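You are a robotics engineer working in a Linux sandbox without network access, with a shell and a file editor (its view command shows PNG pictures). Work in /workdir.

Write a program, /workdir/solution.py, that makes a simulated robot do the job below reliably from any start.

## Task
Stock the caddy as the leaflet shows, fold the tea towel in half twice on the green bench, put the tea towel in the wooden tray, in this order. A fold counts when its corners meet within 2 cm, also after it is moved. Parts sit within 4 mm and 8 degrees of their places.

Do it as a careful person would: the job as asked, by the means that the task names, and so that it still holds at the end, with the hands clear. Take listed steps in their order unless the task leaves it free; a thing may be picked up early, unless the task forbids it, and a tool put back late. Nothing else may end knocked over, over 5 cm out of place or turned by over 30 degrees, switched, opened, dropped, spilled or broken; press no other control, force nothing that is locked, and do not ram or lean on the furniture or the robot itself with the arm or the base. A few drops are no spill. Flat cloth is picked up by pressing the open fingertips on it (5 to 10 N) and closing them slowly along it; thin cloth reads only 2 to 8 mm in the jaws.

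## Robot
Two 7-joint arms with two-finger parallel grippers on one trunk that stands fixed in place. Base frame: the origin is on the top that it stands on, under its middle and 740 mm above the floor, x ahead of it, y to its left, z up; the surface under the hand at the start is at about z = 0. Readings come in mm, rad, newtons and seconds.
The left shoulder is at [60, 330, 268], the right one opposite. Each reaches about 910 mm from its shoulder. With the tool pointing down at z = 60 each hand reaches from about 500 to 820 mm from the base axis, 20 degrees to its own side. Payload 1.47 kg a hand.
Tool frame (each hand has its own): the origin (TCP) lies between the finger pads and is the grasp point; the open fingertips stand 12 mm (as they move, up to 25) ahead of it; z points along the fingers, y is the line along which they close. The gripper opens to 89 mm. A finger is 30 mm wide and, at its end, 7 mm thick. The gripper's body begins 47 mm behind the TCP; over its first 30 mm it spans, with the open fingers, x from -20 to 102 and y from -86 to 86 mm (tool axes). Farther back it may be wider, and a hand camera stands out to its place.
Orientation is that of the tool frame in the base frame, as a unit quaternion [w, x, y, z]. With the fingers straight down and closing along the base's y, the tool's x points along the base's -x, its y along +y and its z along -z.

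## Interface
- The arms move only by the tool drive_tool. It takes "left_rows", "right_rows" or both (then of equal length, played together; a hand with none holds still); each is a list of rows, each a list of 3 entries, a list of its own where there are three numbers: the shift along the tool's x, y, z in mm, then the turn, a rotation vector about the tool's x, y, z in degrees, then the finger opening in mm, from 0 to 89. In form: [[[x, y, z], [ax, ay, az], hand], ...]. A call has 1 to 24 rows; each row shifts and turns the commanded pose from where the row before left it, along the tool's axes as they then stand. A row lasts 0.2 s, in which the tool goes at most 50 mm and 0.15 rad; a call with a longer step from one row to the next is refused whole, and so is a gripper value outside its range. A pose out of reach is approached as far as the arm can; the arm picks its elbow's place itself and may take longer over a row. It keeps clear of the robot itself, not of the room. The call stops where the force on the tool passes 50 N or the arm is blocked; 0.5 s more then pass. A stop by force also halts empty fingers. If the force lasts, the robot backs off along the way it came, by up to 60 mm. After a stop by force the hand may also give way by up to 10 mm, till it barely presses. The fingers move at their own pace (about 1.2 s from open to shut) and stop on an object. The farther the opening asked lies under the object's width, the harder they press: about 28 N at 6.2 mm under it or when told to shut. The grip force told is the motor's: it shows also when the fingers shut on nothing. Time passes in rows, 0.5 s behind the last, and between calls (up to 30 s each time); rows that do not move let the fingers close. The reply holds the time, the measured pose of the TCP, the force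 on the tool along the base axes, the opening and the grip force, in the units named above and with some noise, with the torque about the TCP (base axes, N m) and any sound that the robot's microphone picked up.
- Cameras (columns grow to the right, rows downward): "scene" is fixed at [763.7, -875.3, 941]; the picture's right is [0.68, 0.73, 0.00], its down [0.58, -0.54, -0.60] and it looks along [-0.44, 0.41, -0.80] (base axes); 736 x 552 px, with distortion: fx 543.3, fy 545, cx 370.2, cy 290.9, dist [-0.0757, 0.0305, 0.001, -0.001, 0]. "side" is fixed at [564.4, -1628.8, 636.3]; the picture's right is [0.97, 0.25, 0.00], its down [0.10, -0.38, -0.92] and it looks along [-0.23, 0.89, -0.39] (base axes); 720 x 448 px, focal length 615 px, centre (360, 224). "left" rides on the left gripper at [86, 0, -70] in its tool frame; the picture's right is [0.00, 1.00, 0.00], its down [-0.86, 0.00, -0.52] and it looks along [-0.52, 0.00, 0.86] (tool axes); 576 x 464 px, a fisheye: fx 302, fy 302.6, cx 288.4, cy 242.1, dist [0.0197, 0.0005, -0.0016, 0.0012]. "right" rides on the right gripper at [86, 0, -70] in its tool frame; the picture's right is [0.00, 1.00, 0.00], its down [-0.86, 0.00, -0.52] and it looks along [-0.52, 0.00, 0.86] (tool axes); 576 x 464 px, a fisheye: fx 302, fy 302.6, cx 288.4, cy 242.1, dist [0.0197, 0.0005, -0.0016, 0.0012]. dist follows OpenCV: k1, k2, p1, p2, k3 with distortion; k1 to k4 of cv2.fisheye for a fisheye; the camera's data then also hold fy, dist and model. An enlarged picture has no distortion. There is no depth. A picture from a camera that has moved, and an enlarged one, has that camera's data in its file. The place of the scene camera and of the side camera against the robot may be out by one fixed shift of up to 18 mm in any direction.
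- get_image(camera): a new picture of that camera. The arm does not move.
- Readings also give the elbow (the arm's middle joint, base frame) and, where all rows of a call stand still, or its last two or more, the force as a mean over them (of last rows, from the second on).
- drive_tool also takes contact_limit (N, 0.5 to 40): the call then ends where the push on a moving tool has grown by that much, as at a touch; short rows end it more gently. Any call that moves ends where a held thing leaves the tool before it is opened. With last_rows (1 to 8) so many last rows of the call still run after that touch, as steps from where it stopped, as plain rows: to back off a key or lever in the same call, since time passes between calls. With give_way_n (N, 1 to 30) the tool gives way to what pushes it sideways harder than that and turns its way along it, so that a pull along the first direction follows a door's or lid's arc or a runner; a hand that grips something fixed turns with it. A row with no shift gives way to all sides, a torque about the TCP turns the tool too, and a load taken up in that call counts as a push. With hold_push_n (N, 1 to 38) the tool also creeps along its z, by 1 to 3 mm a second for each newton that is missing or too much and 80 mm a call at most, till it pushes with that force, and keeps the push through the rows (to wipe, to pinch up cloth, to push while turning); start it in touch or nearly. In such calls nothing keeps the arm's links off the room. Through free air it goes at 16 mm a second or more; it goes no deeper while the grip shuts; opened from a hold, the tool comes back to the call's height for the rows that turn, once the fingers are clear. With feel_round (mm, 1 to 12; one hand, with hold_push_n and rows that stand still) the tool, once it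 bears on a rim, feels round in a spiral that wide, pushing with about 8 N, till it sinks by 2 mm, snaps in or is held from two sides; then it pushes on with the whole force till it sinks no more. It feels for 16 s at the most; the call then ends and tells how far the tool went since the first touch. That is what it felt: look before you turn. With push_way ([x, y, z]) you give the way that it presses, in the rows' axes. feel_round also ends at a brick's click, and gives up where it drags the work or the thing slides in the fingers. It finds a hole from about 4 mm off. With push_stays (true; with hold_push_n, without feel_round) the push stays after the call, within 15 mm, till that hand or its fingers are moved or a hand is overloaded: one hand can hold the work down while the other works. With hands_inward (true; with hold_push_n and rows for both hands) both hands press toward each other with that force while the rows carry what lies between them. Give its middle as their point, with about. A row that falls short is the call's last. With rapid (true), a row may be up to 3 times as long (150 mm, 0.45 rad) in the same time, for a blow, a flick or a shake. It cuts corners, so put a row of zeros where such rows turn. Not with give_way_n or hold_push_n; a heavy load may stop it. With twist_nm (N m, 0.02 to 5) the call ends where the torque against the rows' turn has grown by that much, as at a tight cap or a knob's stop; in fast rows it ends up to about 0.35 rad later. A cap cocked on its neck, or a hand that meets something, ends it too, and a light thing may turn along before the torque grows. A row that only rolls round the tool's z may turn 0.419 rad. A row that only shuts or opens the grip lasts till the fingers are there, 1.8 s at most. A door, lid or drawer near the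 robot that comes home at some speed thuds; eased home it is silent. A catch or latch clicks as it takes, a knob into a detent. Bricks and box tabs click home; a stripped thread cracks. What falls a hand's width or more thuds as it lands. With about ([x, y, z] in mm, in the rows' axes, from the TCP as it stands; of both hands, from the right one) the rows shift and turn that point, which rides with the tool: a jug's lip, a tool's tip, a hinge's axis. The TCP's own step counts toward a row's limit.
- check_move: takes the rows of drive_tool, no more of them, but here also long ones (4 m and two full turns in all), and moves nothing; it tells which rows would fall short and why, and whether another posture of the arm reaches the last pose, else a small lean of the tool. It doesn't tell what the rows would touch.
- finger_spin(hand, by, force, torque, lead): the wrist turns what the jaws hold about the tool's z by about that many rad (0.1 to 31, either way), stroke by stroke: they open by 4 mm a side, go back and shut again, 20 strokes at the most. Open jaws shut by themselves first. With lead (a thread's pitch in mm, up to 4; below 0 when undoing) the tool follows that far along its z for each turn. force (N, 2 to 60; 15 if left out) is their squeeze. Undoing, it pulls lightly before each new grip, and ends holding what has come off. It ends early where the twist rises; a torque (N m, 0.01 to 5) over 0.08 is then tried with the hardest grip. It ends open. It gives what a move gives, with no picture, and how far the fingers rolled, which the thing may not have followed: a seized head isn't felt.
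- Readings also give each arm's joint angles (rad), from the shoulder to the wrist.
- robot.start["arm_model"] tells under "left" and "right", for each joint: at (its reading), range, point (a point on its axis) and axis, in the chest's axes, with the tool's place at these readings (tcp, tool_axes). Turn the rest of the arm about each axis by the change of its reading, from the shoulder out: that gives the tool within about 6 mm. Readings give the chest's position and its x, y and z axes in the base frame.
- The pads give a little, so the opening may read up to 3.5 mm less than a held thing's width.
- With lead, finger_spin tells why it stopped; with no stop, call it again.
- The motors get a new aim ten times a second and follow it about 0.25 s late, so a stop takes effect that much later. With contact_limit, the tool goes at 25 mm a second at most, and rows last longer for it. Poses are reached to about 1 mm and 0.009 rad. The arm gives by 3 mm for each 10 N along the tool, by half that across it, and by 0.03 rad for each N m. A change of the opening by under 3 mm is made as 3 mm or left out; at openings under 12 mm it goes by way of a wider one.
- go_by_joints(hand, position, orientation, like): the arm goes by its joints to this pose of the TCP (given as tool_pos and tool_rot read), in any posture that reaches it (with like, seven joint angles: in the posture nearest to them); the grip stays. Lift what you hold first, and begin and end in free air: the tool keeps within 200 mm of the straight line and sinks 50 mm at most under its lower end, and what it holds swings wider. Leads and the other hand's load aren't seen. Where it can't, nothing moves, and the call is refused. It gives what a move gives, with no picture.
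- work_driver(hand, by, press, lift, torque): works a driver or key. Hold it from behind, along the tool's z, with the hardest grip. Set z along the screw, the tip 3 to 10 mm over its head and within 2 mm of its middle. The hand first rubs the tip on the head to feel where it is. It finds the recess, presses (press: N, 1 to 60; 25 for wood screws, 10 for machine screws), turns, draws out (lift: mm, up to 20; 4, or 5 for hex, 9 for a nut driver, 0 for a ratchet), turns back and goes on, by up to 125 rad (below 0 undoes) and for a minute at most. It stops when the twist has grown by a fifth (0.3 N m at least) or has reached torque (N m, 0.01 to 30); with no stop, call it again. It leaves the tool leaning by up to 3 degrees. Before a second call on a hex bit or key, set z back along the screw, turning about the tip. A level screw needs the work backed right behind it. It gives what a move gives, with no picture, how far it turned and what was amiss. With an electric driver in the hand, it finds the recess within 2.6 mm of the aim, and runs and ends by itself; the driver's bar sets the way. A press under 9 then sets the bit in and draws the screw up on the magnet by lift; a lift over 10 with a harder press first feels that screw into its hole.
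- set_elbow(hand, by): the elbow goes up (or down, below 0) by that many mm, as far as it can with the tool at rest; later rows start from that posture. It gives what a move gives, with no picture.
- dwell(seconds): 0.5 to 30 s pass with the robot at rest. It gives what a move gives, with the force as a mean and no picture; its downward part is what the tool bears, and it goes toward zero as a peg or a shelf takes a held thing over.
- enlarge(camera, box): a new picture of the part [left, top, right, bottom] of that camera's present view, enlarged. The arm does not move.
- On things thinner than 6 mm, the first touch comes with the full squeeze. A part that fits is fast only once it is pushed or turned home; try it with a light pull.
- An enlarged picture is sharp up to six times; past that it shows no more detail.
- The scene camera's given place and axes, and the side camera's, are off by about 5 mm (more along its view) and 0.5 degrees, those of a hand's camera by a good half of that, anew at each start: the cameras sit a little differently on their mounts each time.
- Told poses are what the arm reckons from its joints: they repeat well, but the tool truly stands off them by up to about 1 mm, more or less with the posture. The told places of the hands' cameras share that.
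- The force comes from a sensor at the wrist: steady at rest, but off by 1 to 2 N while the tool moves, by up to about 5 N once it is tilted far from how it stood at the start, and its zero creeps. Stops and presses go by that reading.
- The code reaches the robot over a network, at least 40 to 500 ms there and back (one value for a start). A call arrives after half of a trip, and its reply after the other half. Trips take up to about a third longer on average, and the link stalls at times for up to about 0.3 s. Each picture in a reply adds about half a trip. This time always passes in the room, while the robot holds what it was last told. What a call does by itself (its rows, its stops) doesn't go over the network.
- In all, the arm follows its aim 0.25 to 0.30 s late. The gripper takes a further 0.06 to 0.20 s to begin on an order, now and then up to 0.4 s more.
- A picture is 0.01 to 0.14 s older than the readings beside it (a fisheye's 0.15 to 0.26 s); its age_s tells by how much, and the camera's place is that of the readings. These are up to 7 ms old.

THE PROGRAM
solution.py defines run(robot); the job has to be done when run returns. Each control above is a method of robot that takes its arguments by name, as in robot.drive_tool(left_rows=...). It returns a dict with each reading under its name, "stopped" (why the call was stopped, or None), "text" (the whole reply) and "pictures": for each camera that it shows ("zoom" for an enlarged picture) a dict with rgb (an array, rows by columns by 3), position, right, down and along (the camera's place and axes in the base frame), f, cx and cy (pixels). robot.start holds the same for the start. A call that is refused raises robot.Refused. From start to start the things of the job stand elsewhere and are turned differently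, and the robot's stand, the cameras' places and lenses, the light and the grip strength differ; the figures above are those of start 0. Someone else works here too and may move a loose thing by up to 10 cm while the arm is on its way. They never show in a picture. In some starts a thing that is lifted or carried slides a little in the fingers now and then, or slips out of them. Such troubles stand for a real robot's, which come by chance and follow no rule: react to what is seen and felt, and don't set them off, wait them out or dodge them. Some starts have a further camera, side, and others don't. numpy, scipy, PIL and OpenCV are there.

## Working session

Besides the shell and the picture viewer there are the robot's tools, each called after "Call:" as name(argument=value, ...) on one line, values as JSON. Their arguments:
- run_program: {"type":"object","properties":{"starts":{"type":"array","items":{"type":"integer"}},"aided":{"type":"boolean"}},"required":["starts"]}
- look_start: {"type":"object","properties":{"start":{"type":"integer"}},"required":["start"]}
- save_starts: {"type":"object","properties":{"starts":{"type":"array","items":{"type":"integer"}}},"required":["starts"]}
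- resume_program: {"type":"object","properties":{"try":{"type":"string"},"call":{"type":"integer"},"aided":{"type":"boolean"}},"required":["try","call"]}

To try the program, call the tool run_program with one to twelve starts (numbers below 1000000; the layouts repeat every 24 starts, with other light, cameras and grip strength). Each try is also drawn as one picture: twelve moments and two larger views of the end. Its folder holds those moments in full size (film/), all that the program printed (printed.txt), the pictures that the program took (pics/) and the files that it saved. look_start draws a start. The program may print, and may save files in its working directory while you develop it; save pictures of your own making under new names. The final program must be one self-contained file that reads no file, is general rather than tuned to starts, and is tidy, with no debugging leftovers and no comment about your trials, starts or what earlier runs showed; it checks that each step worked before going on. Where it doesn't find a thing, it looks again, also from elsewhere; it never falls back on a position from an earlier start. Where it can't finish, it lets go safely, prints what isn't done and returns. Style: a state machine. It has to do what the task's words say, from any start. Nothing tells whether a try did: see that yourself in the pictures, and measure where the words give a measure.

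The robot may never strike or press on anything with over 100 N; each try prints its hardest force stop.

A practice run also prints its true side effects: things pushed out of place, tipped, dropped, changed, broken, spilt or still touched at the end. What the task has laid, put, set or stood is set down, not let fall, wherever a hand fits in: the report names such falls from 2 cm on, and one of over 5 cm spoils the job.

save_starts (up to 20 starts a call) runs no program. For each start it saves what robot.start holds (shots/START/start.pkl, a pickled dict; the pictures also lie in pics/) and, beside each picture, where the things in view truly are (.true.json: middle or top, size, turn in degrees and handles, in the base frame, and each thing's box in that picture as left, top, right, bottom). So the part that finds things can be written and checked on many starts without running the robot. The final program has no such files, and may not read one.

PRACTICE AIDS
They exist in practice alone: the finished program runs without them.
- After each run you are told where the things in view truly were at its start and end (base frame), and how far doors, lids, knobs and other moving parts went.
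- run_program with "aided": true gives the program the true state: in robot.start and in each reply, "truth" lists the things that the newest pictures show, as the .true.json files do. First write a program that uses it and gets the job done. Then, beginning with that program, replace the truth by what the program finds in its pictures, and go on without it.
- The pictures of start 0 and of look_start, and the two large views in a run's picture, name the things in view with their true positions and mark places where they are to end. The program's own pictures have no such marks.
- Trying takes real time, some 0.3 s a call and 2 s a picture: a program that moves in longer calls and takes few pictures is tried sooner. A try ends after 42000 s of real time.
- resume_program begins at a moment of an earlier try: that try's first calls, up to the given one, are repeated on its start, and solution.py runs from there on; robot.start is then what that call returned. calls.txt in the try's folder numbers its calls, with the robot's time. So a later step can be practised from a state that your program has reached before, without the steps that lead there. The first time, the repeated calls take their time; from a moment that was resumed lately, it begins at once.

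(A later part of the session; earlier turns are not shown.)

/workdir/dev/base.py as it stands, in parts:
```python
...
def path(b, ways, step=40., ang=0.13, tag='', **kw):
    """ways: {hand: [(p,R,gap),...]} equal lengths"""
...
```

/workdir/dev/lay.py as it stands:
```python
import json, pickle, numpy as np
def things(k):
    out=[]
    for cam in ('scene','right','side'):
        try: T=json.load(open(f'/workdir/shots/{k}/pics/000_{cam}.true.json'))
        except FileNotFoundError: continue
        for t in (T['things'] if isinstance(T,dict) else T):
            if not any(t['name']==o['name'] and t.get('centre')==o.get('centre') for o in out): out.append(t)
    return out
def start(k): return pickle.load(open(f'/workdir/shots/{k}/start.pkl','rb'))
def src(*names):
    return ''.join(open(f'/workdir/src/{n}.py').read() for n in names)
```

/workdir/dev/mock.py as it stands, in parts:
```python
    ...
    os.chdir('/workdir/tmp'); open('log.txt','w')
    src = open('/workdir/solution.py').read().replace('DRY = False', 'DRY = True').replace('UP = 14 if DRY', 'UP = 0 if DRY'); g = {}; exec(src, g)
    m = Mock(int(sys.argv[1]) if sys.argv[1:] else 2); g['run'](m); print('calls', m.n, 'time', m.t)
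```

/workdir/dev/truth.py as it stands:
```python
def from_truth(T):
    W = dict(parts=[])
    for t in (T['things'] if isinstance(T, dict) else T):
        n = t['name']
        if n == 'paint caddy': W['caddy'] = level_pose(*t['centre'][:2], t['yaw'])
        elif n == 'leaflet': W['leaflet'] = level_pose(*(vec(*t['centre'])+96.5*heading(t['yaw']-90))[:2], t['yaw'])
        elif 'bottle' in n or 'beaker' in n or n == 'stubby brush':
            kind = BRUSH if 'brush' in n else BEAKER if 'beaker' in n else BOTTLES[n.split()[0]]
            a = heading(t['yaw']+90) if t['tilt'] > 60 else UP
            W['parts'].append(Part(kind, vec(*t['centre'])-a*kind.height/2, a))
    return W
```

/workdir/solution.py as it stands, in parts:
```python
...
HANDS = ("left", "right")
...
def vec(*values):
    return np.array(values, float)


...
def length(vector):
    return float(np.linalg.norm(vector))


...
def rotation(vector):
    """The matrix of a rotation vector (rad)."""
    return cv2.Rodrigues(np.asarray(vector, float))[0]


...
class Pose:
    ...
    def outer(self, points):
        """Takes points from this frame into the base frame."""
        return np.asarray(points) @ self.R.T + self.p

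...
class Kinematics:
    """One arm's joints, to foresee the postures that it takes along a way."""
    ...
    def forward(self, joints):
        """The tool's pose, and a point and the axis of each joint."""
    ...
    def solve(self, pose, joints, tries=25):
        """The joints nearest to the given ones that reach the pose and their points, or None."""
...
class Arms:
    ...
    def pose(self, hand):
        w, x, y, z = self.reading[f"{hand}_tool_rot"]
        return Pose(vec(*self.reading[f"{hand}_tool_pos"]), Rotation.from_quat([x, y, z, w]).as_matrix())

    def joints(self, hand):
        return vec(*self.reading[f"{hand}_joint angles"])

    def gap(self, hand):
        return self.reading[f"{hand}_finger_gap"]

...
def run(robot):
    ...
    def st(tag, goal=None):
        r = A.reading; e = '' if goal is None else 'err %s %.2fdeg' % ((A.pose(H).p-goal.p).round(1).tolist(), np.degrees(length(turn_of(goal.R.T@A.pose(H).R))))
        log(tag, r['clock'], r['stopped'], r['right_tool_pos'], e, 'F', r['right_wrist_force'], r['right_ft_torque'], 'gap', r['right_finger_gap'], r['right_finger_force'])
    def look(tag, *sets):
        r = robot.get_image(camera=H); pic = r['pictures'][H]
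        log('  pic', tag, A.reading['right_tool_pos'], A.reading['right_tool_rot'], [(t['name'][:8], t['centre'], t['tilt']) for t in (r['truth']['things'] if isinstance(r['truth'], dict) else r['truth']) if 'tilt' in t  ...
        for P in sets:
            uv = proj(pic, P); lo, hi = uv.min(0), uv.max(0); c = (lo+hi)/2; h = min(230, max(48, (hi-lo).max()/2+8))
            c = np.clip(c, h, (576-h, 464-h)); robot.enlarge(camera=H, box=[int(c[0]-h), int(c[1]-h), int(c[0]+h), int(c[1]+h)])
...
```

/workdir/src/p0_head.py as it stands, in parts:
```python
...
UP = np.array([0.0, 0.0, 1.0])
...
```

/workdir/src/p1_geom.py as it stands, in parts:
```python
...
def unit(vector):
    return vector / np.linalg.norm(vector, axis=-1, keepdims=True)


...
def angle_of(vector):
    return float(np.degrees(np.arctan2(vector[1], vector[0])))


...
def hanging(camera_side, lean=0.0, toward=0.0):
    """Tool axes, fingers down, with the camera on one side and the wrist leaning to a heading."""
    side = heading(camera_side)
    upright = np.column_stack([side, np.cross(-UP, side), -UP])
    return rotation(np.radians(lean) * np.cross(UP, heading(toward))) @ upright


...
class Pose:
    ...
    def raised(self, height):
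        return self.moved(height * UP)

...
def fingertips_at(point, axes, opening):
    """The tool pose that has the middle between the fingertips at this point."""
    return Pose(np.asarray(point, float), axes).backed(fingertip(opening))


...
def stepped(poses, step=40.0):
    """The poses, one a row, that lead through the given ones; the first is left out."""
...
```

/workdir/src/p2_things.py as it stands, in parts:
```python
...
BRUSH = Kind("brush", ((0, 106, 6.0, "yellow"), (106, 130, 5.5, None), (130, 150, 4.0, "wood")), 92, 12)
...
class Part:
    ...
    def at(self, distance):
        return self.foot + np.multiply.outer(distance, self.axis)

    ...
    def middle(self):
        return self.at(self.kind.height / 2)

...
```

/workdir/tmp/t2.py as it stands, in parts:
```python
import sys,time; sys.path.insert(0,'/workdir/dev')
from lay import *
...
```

View /workdir/tmp/a.png

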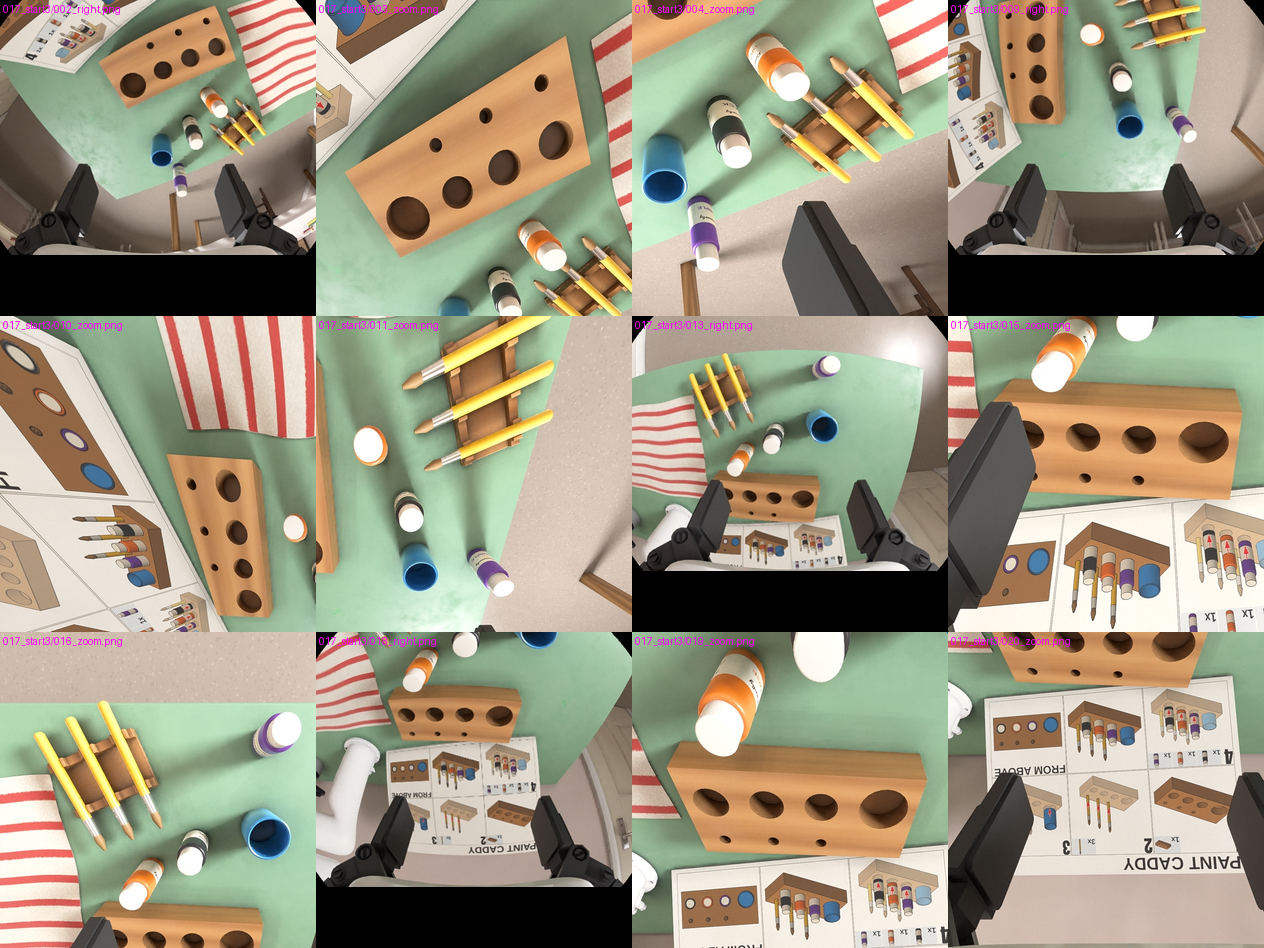

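View /workdir/tmp/b.png

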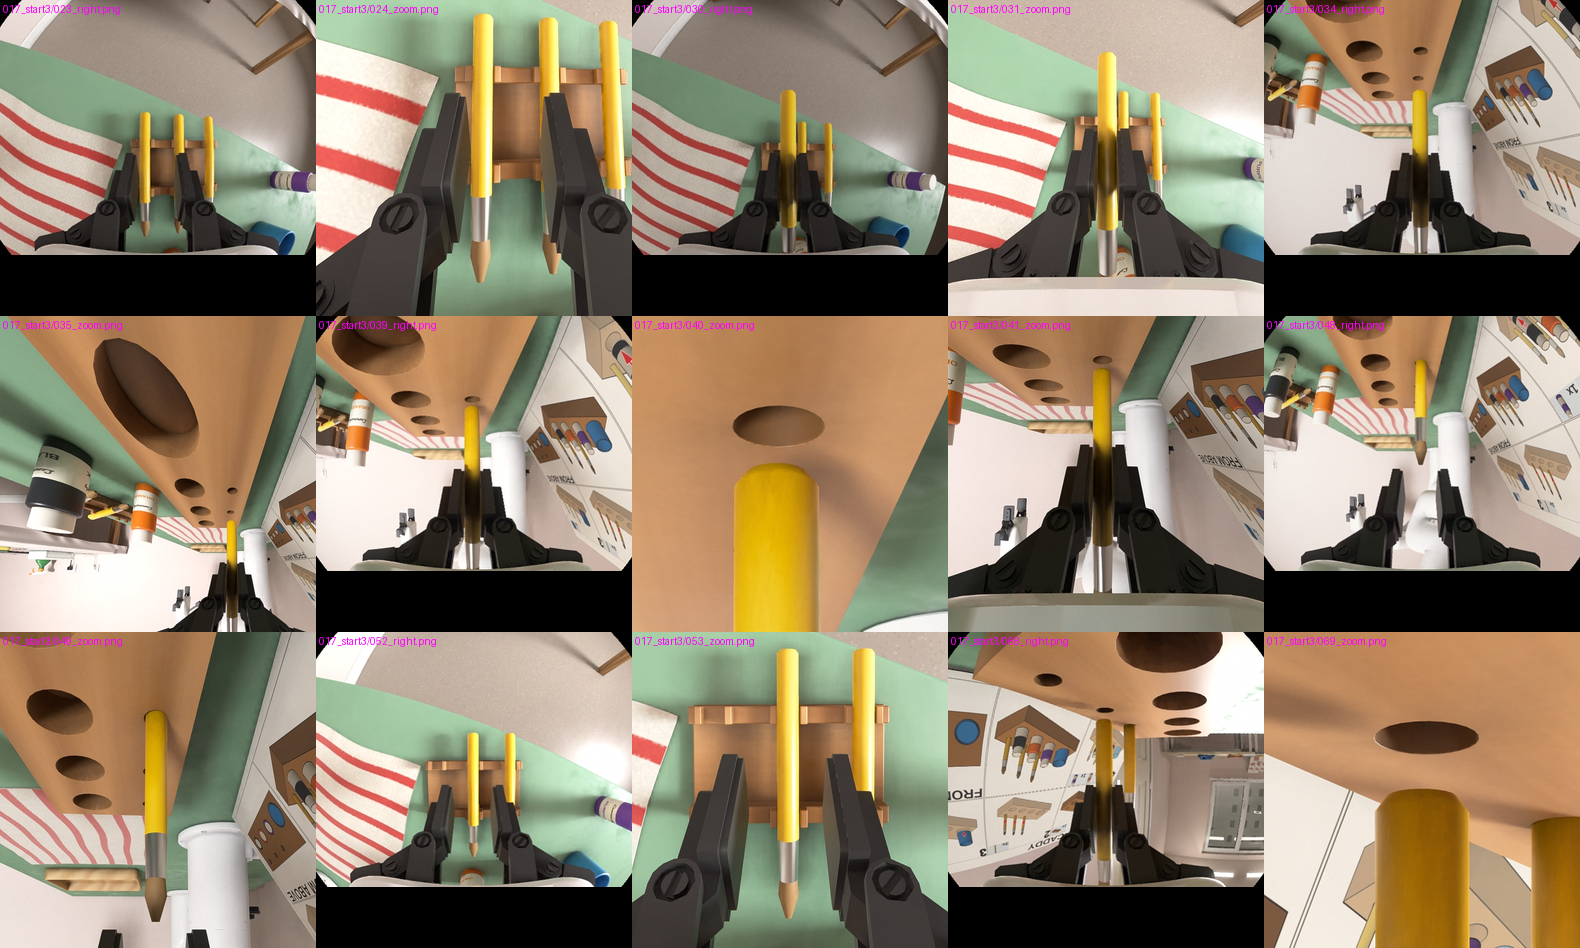

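View /workdir/tmp/c.png

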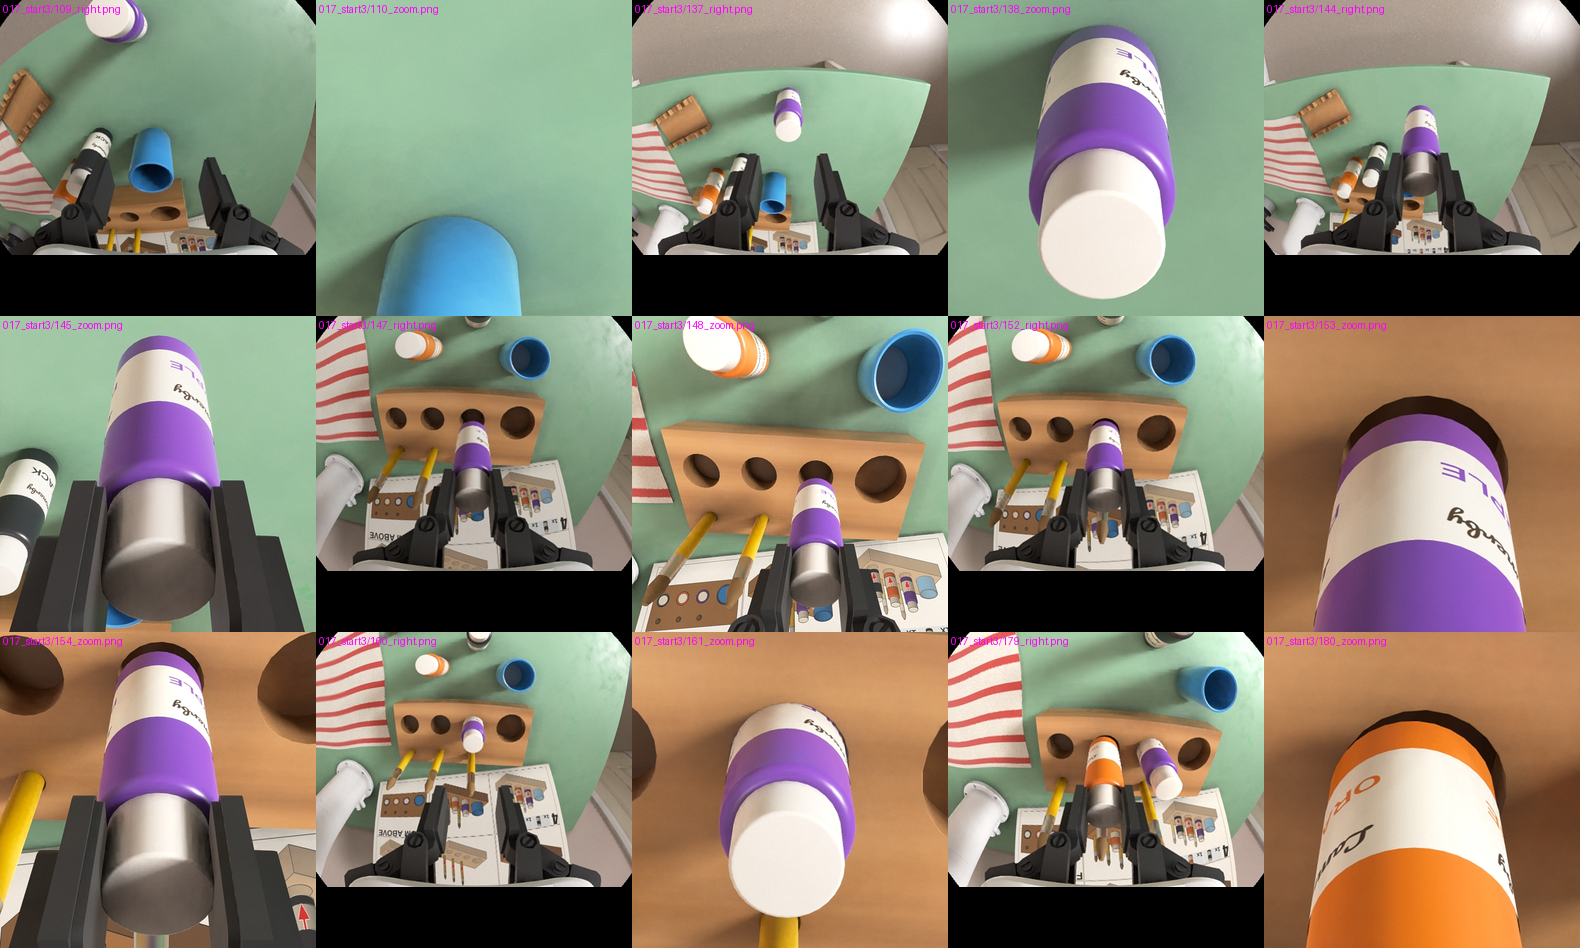

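```bash
cd /workdir; cat > dev/mock2.py <<'E'
"""kinematic mock on the Kinematics class of solution.py: python3 dev/mock2.py start"""
import sys, os, json; sys.path.insert(0,'/workdir/dev')
from lay import *
os.chdir('/workdir/tmp'); open('log.txt','w')
exec(open('/workdir/solution.py').read())
class Mock:
    class Refused(Exception): pass
    def __init__(s, k):
        s.start = start(k); s.start['truth'] = things(k); s.st = dict(s.start); s.t = 0; s.n = 0
        s.K = {h: Kinematics(s.start, h) for h in HANDS}; s.q = {h: vec(*s.start[h+'_joint angles']) for h in HANDS}
        s.P = {h: s.K[h].forward(s.q[h])[0] for h in HANDS}
    def reply(s):
        for h in HANDS:
            s.st[h+'_tool_pos'] = s.P[h].p.round(1).tolist(); s.st[h+'_tool_rot'] = np.roll(Rotation.from_matrix(s.P[h].R).as_quat(),1).round(4).tolist(); s.st[h+'_joint angles'] = s.q[h].round(3).tolist()
            s.st[h+'_elbow'] = s.K[h].forward(s.q[h])[1][3].round().tolist()
        s.st['stopped'] = None; s.st['clock'] = round(s.t,1); return dict(s.st)
    def go_by_joints(s, hand, position, orientation, like=None):
        s.P[hand] = Pose(vec(*position), Rotation.from_quat(np.roll(orientation,-1)).as_matrix()); s.q[hand] = s.K[hand].solve(s.P[hand], vec(*like), 100)[0]; return s.reply()
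    def drive_tool(s, left_rows=None, right_rows=None, **kw):
        s.n += 1
        for h, rows in (('left', left_rows), ('right', right_rows)):
            for d, a, g in rows or []:
                assert length(d) <= 50 and length(np.radians(a)) <= .15
                s.P[h] = Pose(s.P[h].outer(d), s.P[h].R@rotation(np.radians(a))); s.st[h+'_finger_gap'] = g
                r = s.K[h].solve(s.P[h], s.q[h])
                if r is None: print('unreachable', s.n, s.P[h].p.round())
                else: s.q[h] = r[0]
                s.t += .2
        if VERB: print(s.n, s.P['right'].p.round(), s.q['right'].round(2), s.K['right'].forward(s.q['right'])[1][2:6].round().tolist())
        return s.reply()
    def get_image(s, camera): return dict(pictures={camera: s.start['pictures'][camera]}, truth=s.start['truth'])
    def enlarge(s, **k): return {}
VERB = len(sys.argv) > 2
run(Mock(int(sys.argv[1])))
E
python3 dev/mock2.py 9 v 2>&1 | head -24; echo; python3 dev/mock2.py 3 v 2>&1 | sed -n 12,20p
```

```text
1 [ 230. -690.  290.] [-1.31 -0.28  0.16  2.14  0.05  1.27  2.5 ] [[39.0, -253.0, 550.0], [60.0, -299.0, 564.0], [200.0, -620.0, 537.0], [200.0, -620.0, 537.0]]
2 [ 281. -695.  275.] [-1.01 -0.17 -0.01  2.09 -0.    1.22 -0.03] [[34.0, -288.0, 557.0], [61.0, -332.0, 566.0], [242.0, -630.0, 522.0], [242.0, -630.0, 522.0]]
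3 [ 330. -700.  260.] [-0.84 -0.06 -0.09  2.01 -0.01  1.19 -2.51] [[49.0, -317.0, 560.0], [80.0, -360.0, 564.0], [285.0, -639.0, 507.0], [285.0, -639.0, 507.0]]
4 [ 370. -700.  260.] [-0.87 -0.06 -0.06  2.04  0.16  1.06 -1.  ] [[50.0, -318.0, 560.0], [81.0, -360.0, 563.0], [287.0, -636.0, 496.0], [287.0, -636.0, 496.0]]
5 [ 300. -680.  260.] [-0.81  0.06  0.02  1.87 -0.31  1.53 -0.73] [[73.0, -344.0, 560.0], [110.0, -381.0, 557.0], [353.0, -629.0, 508.0], [353.0, -629.0, 508.0]]
6 [ 433. -538.  107.] [ 1.36 -0.45 -1.9   2.94  0.19 -0.82 -0.57] [[34.0, -455.0, 532.0], [79.0, -480.0, 524.0], [234.0, -414.0, 216.0], [234.0, -414.0, 216.0]]
7 [ 433. -538.   37.] [ 1.66 -0.83 -2.26  2.84  0.13 -1.09 -0.77] [[80.0, -545.0, 466.0], [123.0, -564.0, 441.0], [244.0, -405.0, 153.0], [244.0, -405.0, 153.0]]
8 [ 433. -538.   37.] [ 1.66 -0.83 -2.26  2.84  0.13 -1.09 -0.77] [[80.0, -545.0, 466.0], [123.0, -564.0, 441.0], [244.0, -405.0, 153.0], [244.0, -405.0, 153.0]]
9 [ 433. -538.   67.] [ 1.58 -0.68 -2.15  2.88  0.18 -1.   -0.7 ] [[62.0, -514.0, 496.0], [107.0, -535.0, 478.0], [241.0, -407.0, 180.0], [241.0, -407.0, 180.0]]
10 [ 433. -538.  147.] [ 0.77 -0.27 -1.32  2.97  0.09 -0.62 -0.37] [[4.0, -385.0, 550.0], [48.0, -412.0, 554.0], [226.0, -424.0, 251.0], [226.0, -424.0, 251.0]]
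11 [ 285. -612.  165.] [-0.16 -0.51 -0.41  2.86  1.7  -0.33  0.  ] [[-82.0, -307.0, 523.0], [-43.0, -334.0, 547.0], [229.0, -447.0, 356.0], [229.0, -447.0, 356.0]]
12 [ 138. -686.  165.] [-0.93 -0.42 -0.11  2.79  1.93 -0.23  1.39] [[-11.0, -235.0, 536.0], [13.0, -277.0, 557.0], [171.0, -523.0, 364.0], [171.0, -523.0, 364.0]]
13 [ 138. -686.  133.] [-1.67 -0.37  0.57  2.8   2.17  0.04  1.24] [[70.0, -225.0, 541.0], [94.0, -268.0, 557.0], [171.0, -532.0, 339.0], [171.0, -532.0, 339.0]]
14 [ 138. -686.  133.] [-1.67 -0.37  0.57  2.8   2.17  0.04  1.24] [[70.0, -225.0, 541.0], [94.0, -268.0, 557.0], [171.0, -532.0, 339.0], [171.0, -532.0, 339.0]]
15 [ 138. -686.  133.] [-1.67 -0.37  0.57  2.8   2.17  0.04  1.24] [[70.0, -225.0, 541.0], [94.0, -268.0, 557.0], [171.0, -532.0, 339.0], [171.0, -532.0, 339.0]]
16 [ 138. -686.  114.] [-1.88 -0.33  0.75  2.78  2.35  0.11  1.04] [[90.0, -239.0, 545.0], [113.0, -284.0, 557.0], [168.0, -544.0, 327.0], [168.0, -544.0, 327.0]]
17 [ 138. -686.   79.] [-2.23 -0.25  1.04  2.75  2.63  0.21  0.72] [[105.0, -273.0, 552.0], [125.0, -321.0, 558.0], [156.0, -562.0, 305.0], [156.0, -562.0, 305.0]]
18 [ 138. -686.   79.] [-2.23 -0.25  1.04  2.75  2.63  0.21  0.72] [[105.0, -273.0, 552.0], [125.0, -321.0, 558.0], [156.0, -562.0, 305.0], [156.0, -562.0, 305.0]]
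19 [ 131. -661.  189.] [-0.6  -0.61 -0.37  2.8   2.03 -0.47  1.24] [[-78.0, -235.0, 508.0], [-56.0, -273.0, 536.0], [165.0, -507.0, 394.0], [165.0, -507.0, 394.0]]
20 [ 285. -616.  189.] [ 0.1  -0.52 -0.57  2.73  1.87 -0.57 -0.35] [[-85.0, -345.0, 522.0], [-44.0, -369.0, 544.0], [259.0, -451.0, 387.0], [259.0, -451.0, 387.0]]
21 [ 423. -575.  110.] [ 0.68  0.11 -1.31  2.87 -0.16 -0.49 -0.11] [[84.0, -311.0, 559.0], [127.0, -341.0, 558.0], [236.0, -460.0, 246.0], [236.0, -460.0, 246.0]]
22 [ 423. -575.   40.] [ 0.2   0.56 -0.87  2.79 -0.39 -0.83  0.27] [[213.0, -299.0, 516.0], [249.0, -333.0, 498.0], [227.0, -485.0, 183.0], [227.0, -485.0, 183.0]]
23 [ 423. -575.   40.] [ 0.2   0.56 -0.87  2.79 -0.39 -0.83  0.27] [[213.0, -299.0, 516.0], [249.0, -333.0, 498.0], [227.0, -485.0, 183.0], [227.0, -485.0, 183.0]]
24 [ 423. -575.   70.] [ 0.3   0.39 -0.98  2.83 -0.39 -0.7   0.19] [[166.0, -297.0, 539.0], [205.0, -331.0, 528.0], [228.0, -481.0, 211.0], [228.0, -481.0, 211.0]]

12 [ 157. -679.  129.] [-0.99  0.54 -0.48  1.76  0.28  1.79 -0.02] [[143.0, -456.0, 520.0], [144.0, -503.0, 496.0], [159.0, -820.0, 345.0], [159.0, -820.0, 345.0]]
13 [ 157. -679.  129.] [-0.99  0.54 -0.48  1.76  0.28  1.79 -0.02] [[143.0, -456.0, 520.0], [144.0, -503.0, 496.0], [159.0, -820.0, 345.0], [159.0, -820.0, 345.0]]
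14 [ 157. -679.  129.] [-0.99  0.54 -0.48  1.76  0.28  1.79 -0.02] [[143.0, -456.0, 520.0], [144.0, -503.0, 496.0], [159.0, -820.0, 345.0], [159.0, -820.0, 345.0]]
15 [ 157. -679.  109.] [-0.99  0.57 -0.47  1.77  0.29  1.75 -0.03] [[147.0, -463.0, 514.0], [148.0, -509.0, 489.0], [160.0, -820.0, 325.0], [160.0, -820.0, 325.0]]
16 [ 157. -679.   74.] [-1.    0.64 -0.46  1.78  0.32  1.68 -0.05] [[154.0, -477.0, 504.0], [155.0, -521.0, 476.0], [161.0, -820.0, 290.0], [161.0, -820.0, 290.0]]
17 [ 157. -679.   74.] [-1.    0.64 -0.46  1.78  0.32  1.68 -0.05] [[154.0, -477.0, 504.0], [155.0, -521.0, 476.0], [161.0, -820.0, 290.0], [161.0, -820.0, 290.0]]
18 [ 157. -710.  179.] [-1.03  0.57 -0.48  1.56  0.28  1.96 -0.01] [[141.0, -466.0, 515.0], [140.0, -512.0, 490.0], [158.0, -850.0, 396.0], [158.0, -850.0, 396.0]]
19 [ 433. -560.  108.] [-0.57  0.   -0.11  2.5   0.94  0.56 -1.84] [[60.0, -330.0, 561.0], [101.0, -363.0, 561.0], [308.0, -530.0, 332.0], [308.0, -530.0, 332.0]]
20 [ 433. -560.   38.] [-0.57  0.21 -0.07  2.46  1.24  0.48 -2.14] [[112.0, -364.0, 555.0], [153.0, -394.0, 544.0], [328.0, -532.0, 272.0], [328.0, -532.0, 272.0]]
```

```bash
cd /workdir; cat > tmp/t3.py <<'E'
import sys,time; sys.path.insert(0,'/workdir/dev')
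from lay import *
exec(src('p0_head','p1_geom','p2_things','p3_plan')); exec(open('/workdir/dev/truth.py').read())
for k in range(24):
    W=from_truth(things(k)); st=start(k); K=Kinematics(st,'right'); B=sorted([p for p in W['parts'] if p.kind is BRUSH],key=lambda p:p.foot[1])
    q0=vec(-0.8,-0.06,0,2.04,0,1.1,-1.0); home=K.forward(q0)[0]
    out=[]
    for part in (B[0],B[2]):
        s=''
        for slant in (20,30,40):
            closing = unit(np.cross(part.axis, UP)); upward = np.cross(closing, part.axis)
            z = -np.sin(np.radians(slant)) * part.axis - np.cos(np.radians(slant)) * upward
            x = -np.cos(np.radians(slant)) * part.axis + np.sin(np.radians(slant)) * upward
            g = fingertips_at(part.at(71) - 13 * upward + 15 * x, np.column_stack([x, np.cross(z, x), z]), 12)
            q=q0; lo=9; rate=0
            for p in stepped([home,g.raised(110),g]):
                r=K.solve(p,q)
                if r is None: break
                rate=max(rate,np.abs(r[0]-q).max()); q=r[0]; lo=min(lo,q[5])
            s+=' %5.2f/%.2f/%.2f'%(lo,q[3],rate)
        out.append(s)
    print('%2d'%k,'%4.0f'%angle_of(-B[0].axis),B[1].middle.round()[:2],' |'.join(out))
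print(K.range.round(2).tolist())
E
python3 tmp/t3.py
```

```text
 0    9 [ 385. -597.]   0.38/2.40/0.22  0.47/2.41/0.23  0.65/2.42/0.24 |  0.28/2.63/0.25  0.39/2.63/0.25  0.51/2.65/0.27
 1  -11 [ 406. -576.]   0.17/2.50/0.21  0.24/2.47/0.30  0.30/2.52/0.41 |  0.06/2.62/0.35  0.10/2.55/0.55  0.04/2.62/0.65
 2   20 [ 388. -580.]   0.45/2.40/0.17  0.55/2.40/0.21  0.72/2.39/0.22 |  0.35/2.65/0.21  0.48/2.65/0.21  0.65/2.65/0.23
 3   21 [ 429. -562.]   0.42/2.34/0.16  0.50/2.34/0.21  0.66/2.35/0.22 |  0.32/2.58/0.18  0.43/2.58/0.24  0.60/2.59/0.25
 4   22 [ 416. -572.]   0.44/2.34/0.16  0.54/2.35/0.21  0.70/2.35/0.22 |  0.35/2.59/0.18  0.47/2.59/0.22  0.64/2.60/0.24
 5   -8 [ 436. -580.]   0.19/2.42/0.16  0.23/2.39/0.32  0.34/2.42/0.38 |  0.07/2.56/0.21  0.13/2.47/0.42  0.15/2.53/0.58
 6  -33 [ 414. -576.]  -0.02/2.62/0.13 -0.03/2.44/0.91 -0.74/2.81/0.70 | -0.01/2.61/0.33 -0.42/2.71/0.84 -0.75/2.82/0.19
 7  -25 [ 424. -566.]   0.03/2.56/0.19  0.06/2.43/0.57 -0.02/2.51/0.89 | -0.04/2.64/0.15 -0.38/2.76/0.63 -0.85/2.79/0.71
 8    4 [ 354. -589.]   0.35/2.51/0.22  0.45/2.52/0.23  0.61/2.54/0.25 |  0.24/2.71/0.34  0.31/2.71/0.32  0.40/2.75/0.29
 9  -22 [ 422. -579.]   0.07/2.52/0.19  0.10/2.42/0.44  0.10/2.48/0.62 | -0.03/2.63/0.14 -0.02/2.42/0.90 -0.75/2.81/0.90
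10  -14 [ 434. -579.]   0.14/2.45/0.15  0.17/2.40/0.31  0.24/2.44/0.47 |  0.02/2.58/0.16  0.06/2.44/0.54  0.03/2.51/0.81
11   12 [ 398. -596.]   0.40/2.37/0.21  0.49/2.38/0.22  0.66/2.39/0.23 |  0.30/2.60/0.22  0.41/2.60/0.24  0.56/2.62/0.26
12   33 [ 428. -589.]   0.55/2.22/0.15  0.65/2.21/0.17  0.80/2.19/0.17 |  0.46/2.50/0.15  0.59/2.49/0.19  0.76/2.48/0.19
13    5 [ 418. -562.]   0.29/2.43/0.17  0.36/2.44/0.27  0.52/2.46/0.31 |  0.18/2.61/0.27  0.27/2.59/0.31  0.35/2.64/0.40
14  -22 [ 398. -579.]   0.08/2.56/0.28  0.13/2.48/0.46  0.08/2.55/0.59 | -0.04/2.68/0.20 -0.03/2.52/0.97 -0.78/2.87/0.74
15    7 [ 387. -585.]   0.35/2.44/0.22  0.44/2.45/0.24  0.61/2.46/0.25 |  0.25/2.64/0.27  0.35/2.64/0.28  0.45/2.68/0.30
16   11 [ 386. -585.]   0.38/2.43/0.22  0.48/2.43/0.23  0.65/2.44/0.23 |  0.29/2.65/0.25  0.40/2.65/0.26  0.52/2.68/0.26
17    1 [ 341. -587.]   0.33/2.55/0.21  0.44/2.56/0.23  0.57/2.58/0.25 |  0.22/2.75/0.39  0.26/2.75/0.37  0.32/2.78/0.35
18  -13 [ 382. -586.]   0.18/2.53/0.25  0.25/2.51/0.32  0.30/2.55/0.39 |  0.07/2.65/0.43  0.09/2.59/0.61 -0.01/2.67/0.75
19  -23 [ 373. -587.]   0.11/2.58/0.35  0.13/2.53/0.49  0.05/2.61/0.52 | -0.02/2.69/0.45 -0.43/2.85/1.14 -0.80/2.93/0.59
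20   -5 [ 432. -573.]   0.21/2.43/0.16  0.26/2.41/0.31  0.38/2.44/0.41 |  0.10/2.57/0.25  0.16/2.50/0.39  0.19/2.56/0.58
21    7 [ 399. -576.]   0.33/2.44/0.17  0.42/2.44/0.25  0.58/2.46/0.27 |  0.23/2.63/0.27  0.32/2.63/0.29  0.42/2.66/0.33
22   13 [ 345. -563.]   0.39/2.56/0.18  0.51/2.56/0.21  0.69/2.56/0.23 |  0.28/2.79/0.33  0.38/2.79/0.33  0.51/2.81/0.28
23   -2 [ 454. -549.]   0.19/2.41/0.16  0.23/2.39/0.31  0.37/2.42/0.42 |  0.08/2.56/0.20  0.14/2.48/0.39  0.19/2.53/0.60
[[-3.05, 3.05], [-2.02, 2.06], [-3.05, 3.05], [-0.05, 3.16], [-3.05, 3.05], [-1.66, 3.11], [-3.05, 3.05]]
```

```bash
cd /workdir; cat > tmp/t3.py <<'E'
import sys,time; sys.path.insert(0,'/workdir/dev')
from lay import *
exec(src('p0_head','p1_geom','p2_things','p3_plan')); exec(open('/workdir/dev/truth.py').read())
st=start(0); K=Kinematics(st,'right')
q0=vec(-0.8,-0.06,0,2.04,0,1.1,-1.0); home=Pose(vec(340,-680,260),hanging(0))
Q=[]
for like in ([-0.9,0,0,2,0,1.1,-0.9],[0.3,0.45,-1.3,2,0.4,1.2,-0.9],[-2.1,0.45,1.3,2,-0.4,1.2,-0.9],[0.4,0.8,-1.5,2,0.8,1.4,-0.9]):
    q,P=K.solve(home,vec(*like),200); print(q.round(2).tolist(),P[2:5].round().tolist()); Q.append(q)
for k in (1,5,6,7,9,14,18,19,20,23,12,22):
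    W=from_truth(things(k)); B=sorted([p for p in W['parts'] if p.kind is BRUSH],key=lambda p:p.foot[1])
    out=[]
    for q0 in Q:
        s=''
        for slant,roll in ((40,0),(35,20),(35,-20)):
            part=B[2]
            closing = rotation(np.radians(roll) * part.axis) @ unit(np.cross(part.axis, UP)); upward = np.cross(closing, part.axis)
            z = -np.sin(np.radians(slant)) * part.axis - np.cos(np.radians(slant)) * upward
            x = -np.cos(np.radians(slant)) * part.axis + np.sin(np.radians(slant)) * upward
            g = fingertips_at(part.at(71) - 13 * upward + 15 * x, np.column_stack([x, np.cross(z, x), z]), 12)
            q=q0; lo=9; rate=0
            for p in stepped([home,g.raised(110),g]):
                r=K.solve(p,q)
                if r is None: break
                rate=max(rate,np.abs(r[0]-q).max()); q=r[0]; lo=min(lo,q[5])
            s+=' %5.2f/%.2f/%.2f'%(lo,q[3],rate)
        out.append(s)
    print('%2d'%k,'%4.0f'%angle_of(-B[0].axis),' |'.join(out))
E
python3 tmp/t3.py
```

```text
[-0.9, -0.09, 0.0, 2.05, 0.0, 1.18, -0.9] [[44.0, -309.0, 560.0], [76.0, -350.0, 565.0], [293.0, -621.0, 507.0]]
[1.01, 0.24, -2.0, 2.04, 0.23, 1.21, -1.08] [[97.0, -271.0, 553.0], [126.0, -315.0, 558.0], [304.0, -613.0, 507.0]]
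[-2.8, 0.24, 2.0, 2.04, -0.23, 1.21, -0.71] [[-5.0, -353.0, 553.0], [31.0, -391.0, 558.0], [282.0, -631.0, 507.0]]
[0.67, 0.61, -1.84, 2.01, 0.6, 1.36, -1.38] [[193.0, -225.0, 508.0], [215.0, -272.0, 516.0], [325.0, -606.0, 506.0]]
 1  -11   0.06/2.61/0.67 -0.91/2.83/0.34  0.55/2.58/0.26 |  0.22/2.55/0.60  0.05/2.63/0.61  0.30/2.58/0.26 | -0.63/2.88/0.59  0.13/2.56/0.77 -0.10/2.75/0.22 |  0.76/2.71/0.24  0.53/2.69/0.31  0.86/2.59/0.32
 5   -8   0.16/2.53/0.67 -0.81/2.77/0.31  0.56/2.49/0.25 |  0.15/2.46/0.58  0.04/2.55/0.68  0.22/2.50/0.24 | -0.56/2.80/0.41  0.03/2.45/0.93 -0.05/2.65/0.20 |  0.72/2.62/0.28  0.51/2.61/0.32  0.89/2.50/0.31
 6  -33  -0.74/2.82/0.24 -0.44/2.70/0.42  0.21/2.53/0.42 |  0.14/2.58/0.46 -0.47/2.68/0.51  0.12/2.46/0.61 |  0.03/2.49/0.91  0.31/2.51/0.41 -0.51/2.79/0.36 |  0.64/2.64/0.23  0.48/2.54/0.17  0.85/2.63/0.19
 7  -25  -0.84/2.79/0.72 -0.51/2.77/0.43  0.32/2.54/0.37 |  0.24/2.59/0.44 -0.54/2.76/0.51  0.14/2.46/0.46 |  0.30/2.70/0.22  0.26/2.50/0.46 -0.40/2.77/0.29 |  0.68/2.66/0.27  0.49/2.57/0.18  0.87/2.61/0.21
 9  -22  -0.76/2.81/1.04 -0.58/2.79/0.47  0.39/2.53/0.32 |  0.21/2.58/0.47 -0.58/2.79/0.49  0.15/2.47/0.41 |  0.30/2.69/0.22  0.20/2.48/0.50 -0.31/2.74/0.25 |  0.69/2.65/0.27  0.48/2.57/0.21  0.86/2.58/0.24
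14  -22  -0.78/2.87/0.87 -0.63/2.87/0.45  0.41/2.59/0.30 |  0.31/2.64/0.40 -1.05/2.73/0.61  0.21/2.55/0.38 |  0.34/2.73/0.21  0.23/2.55/0.48 -0.30/2.80/0.27 |  0.72/2.72/0.26  0.50/2.65/0.22  0.87/2.64/0.27
18  -13   0.02/2.66/0.68 -0.87/2.90/0.30  0.56/2.61/0.25 |  0.24/2.60/0.65  0.09/2.67/0.58  0.37/2.61/0.25 |  0.39/2.74/0.20  0.20/2.65/0.70 -0.09/2.78/0.23 |  0.76/2.75/0.25  0.54/2.73/0.32  0.82/2.62/0.44
19  -23  -0.80/2.92/0.71 -0.68/2.92/0.59  0.42/2.64/0.28 |  0.35/2.69/0.51 -0.04/2.63/0.71  0.30/2.62/0.32 |  0.39/2.74/0.20  0.24/2.60/0.58 -0.28/2.85/0.28 |  0.74/2.77/0.26  0.51/2.71/0.23  0.85/2.68/0.33
20   -5   0.20/2.56/0.60 -0.75/2.84/0.31  0.58/2.51/0.24 |  0.16/2.48/0.55  0.05/2.58/0.66  0.27/2.53/0.24 | -0.53/2.82/0.39  0.03/2.51/1.01 -0.01/2.66/0.20 |  0.74/2.64/0.27  0.54/2.64/0.33  0.90/2.51/0.34
23   -2   0.19/2.53/0.62 -0.74/2.81/0.27  0.56/2.49/0.28 |  0.15/2.46/0.57  0.04/2.56/0.59  0.21/2.51/0.25 | -0.53/2.80/0.38  0.02/2.47/0.99 -0.02/2.64/0.20 |  0.76/2.62/0.27  0.56/2.62/0.27  0.92/2.49/0.29
12   33   0.76/2.48/0.19  0.44/2.65/0.28  0.97/2.25/0.14 |  0.52/2.51/0.17  0.48/2.65/0.21  0.75/2.30/0.12 |  0.30/2.58/0.16 -0.24/2.78/0.26  0.72/2.31/0.12 |  0.38/2.55/0.35  0.49/2.65/0.31  1.34/2.20/0.16
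22   13   0.52/2.81/0.27 -0.73/3.09/0.56  0.82/2.63/0.16 |  0.62/2.81/0.23  0.52/2.95/0.32  0.70/2.65/0.20 |  0.68/2.72/0.16  0.70/2.69/0.19  0.42/2.73/0.20 |  0.66/2.81/0.31  0.76/2.94/0.26  0.57/2.68/0.40
```

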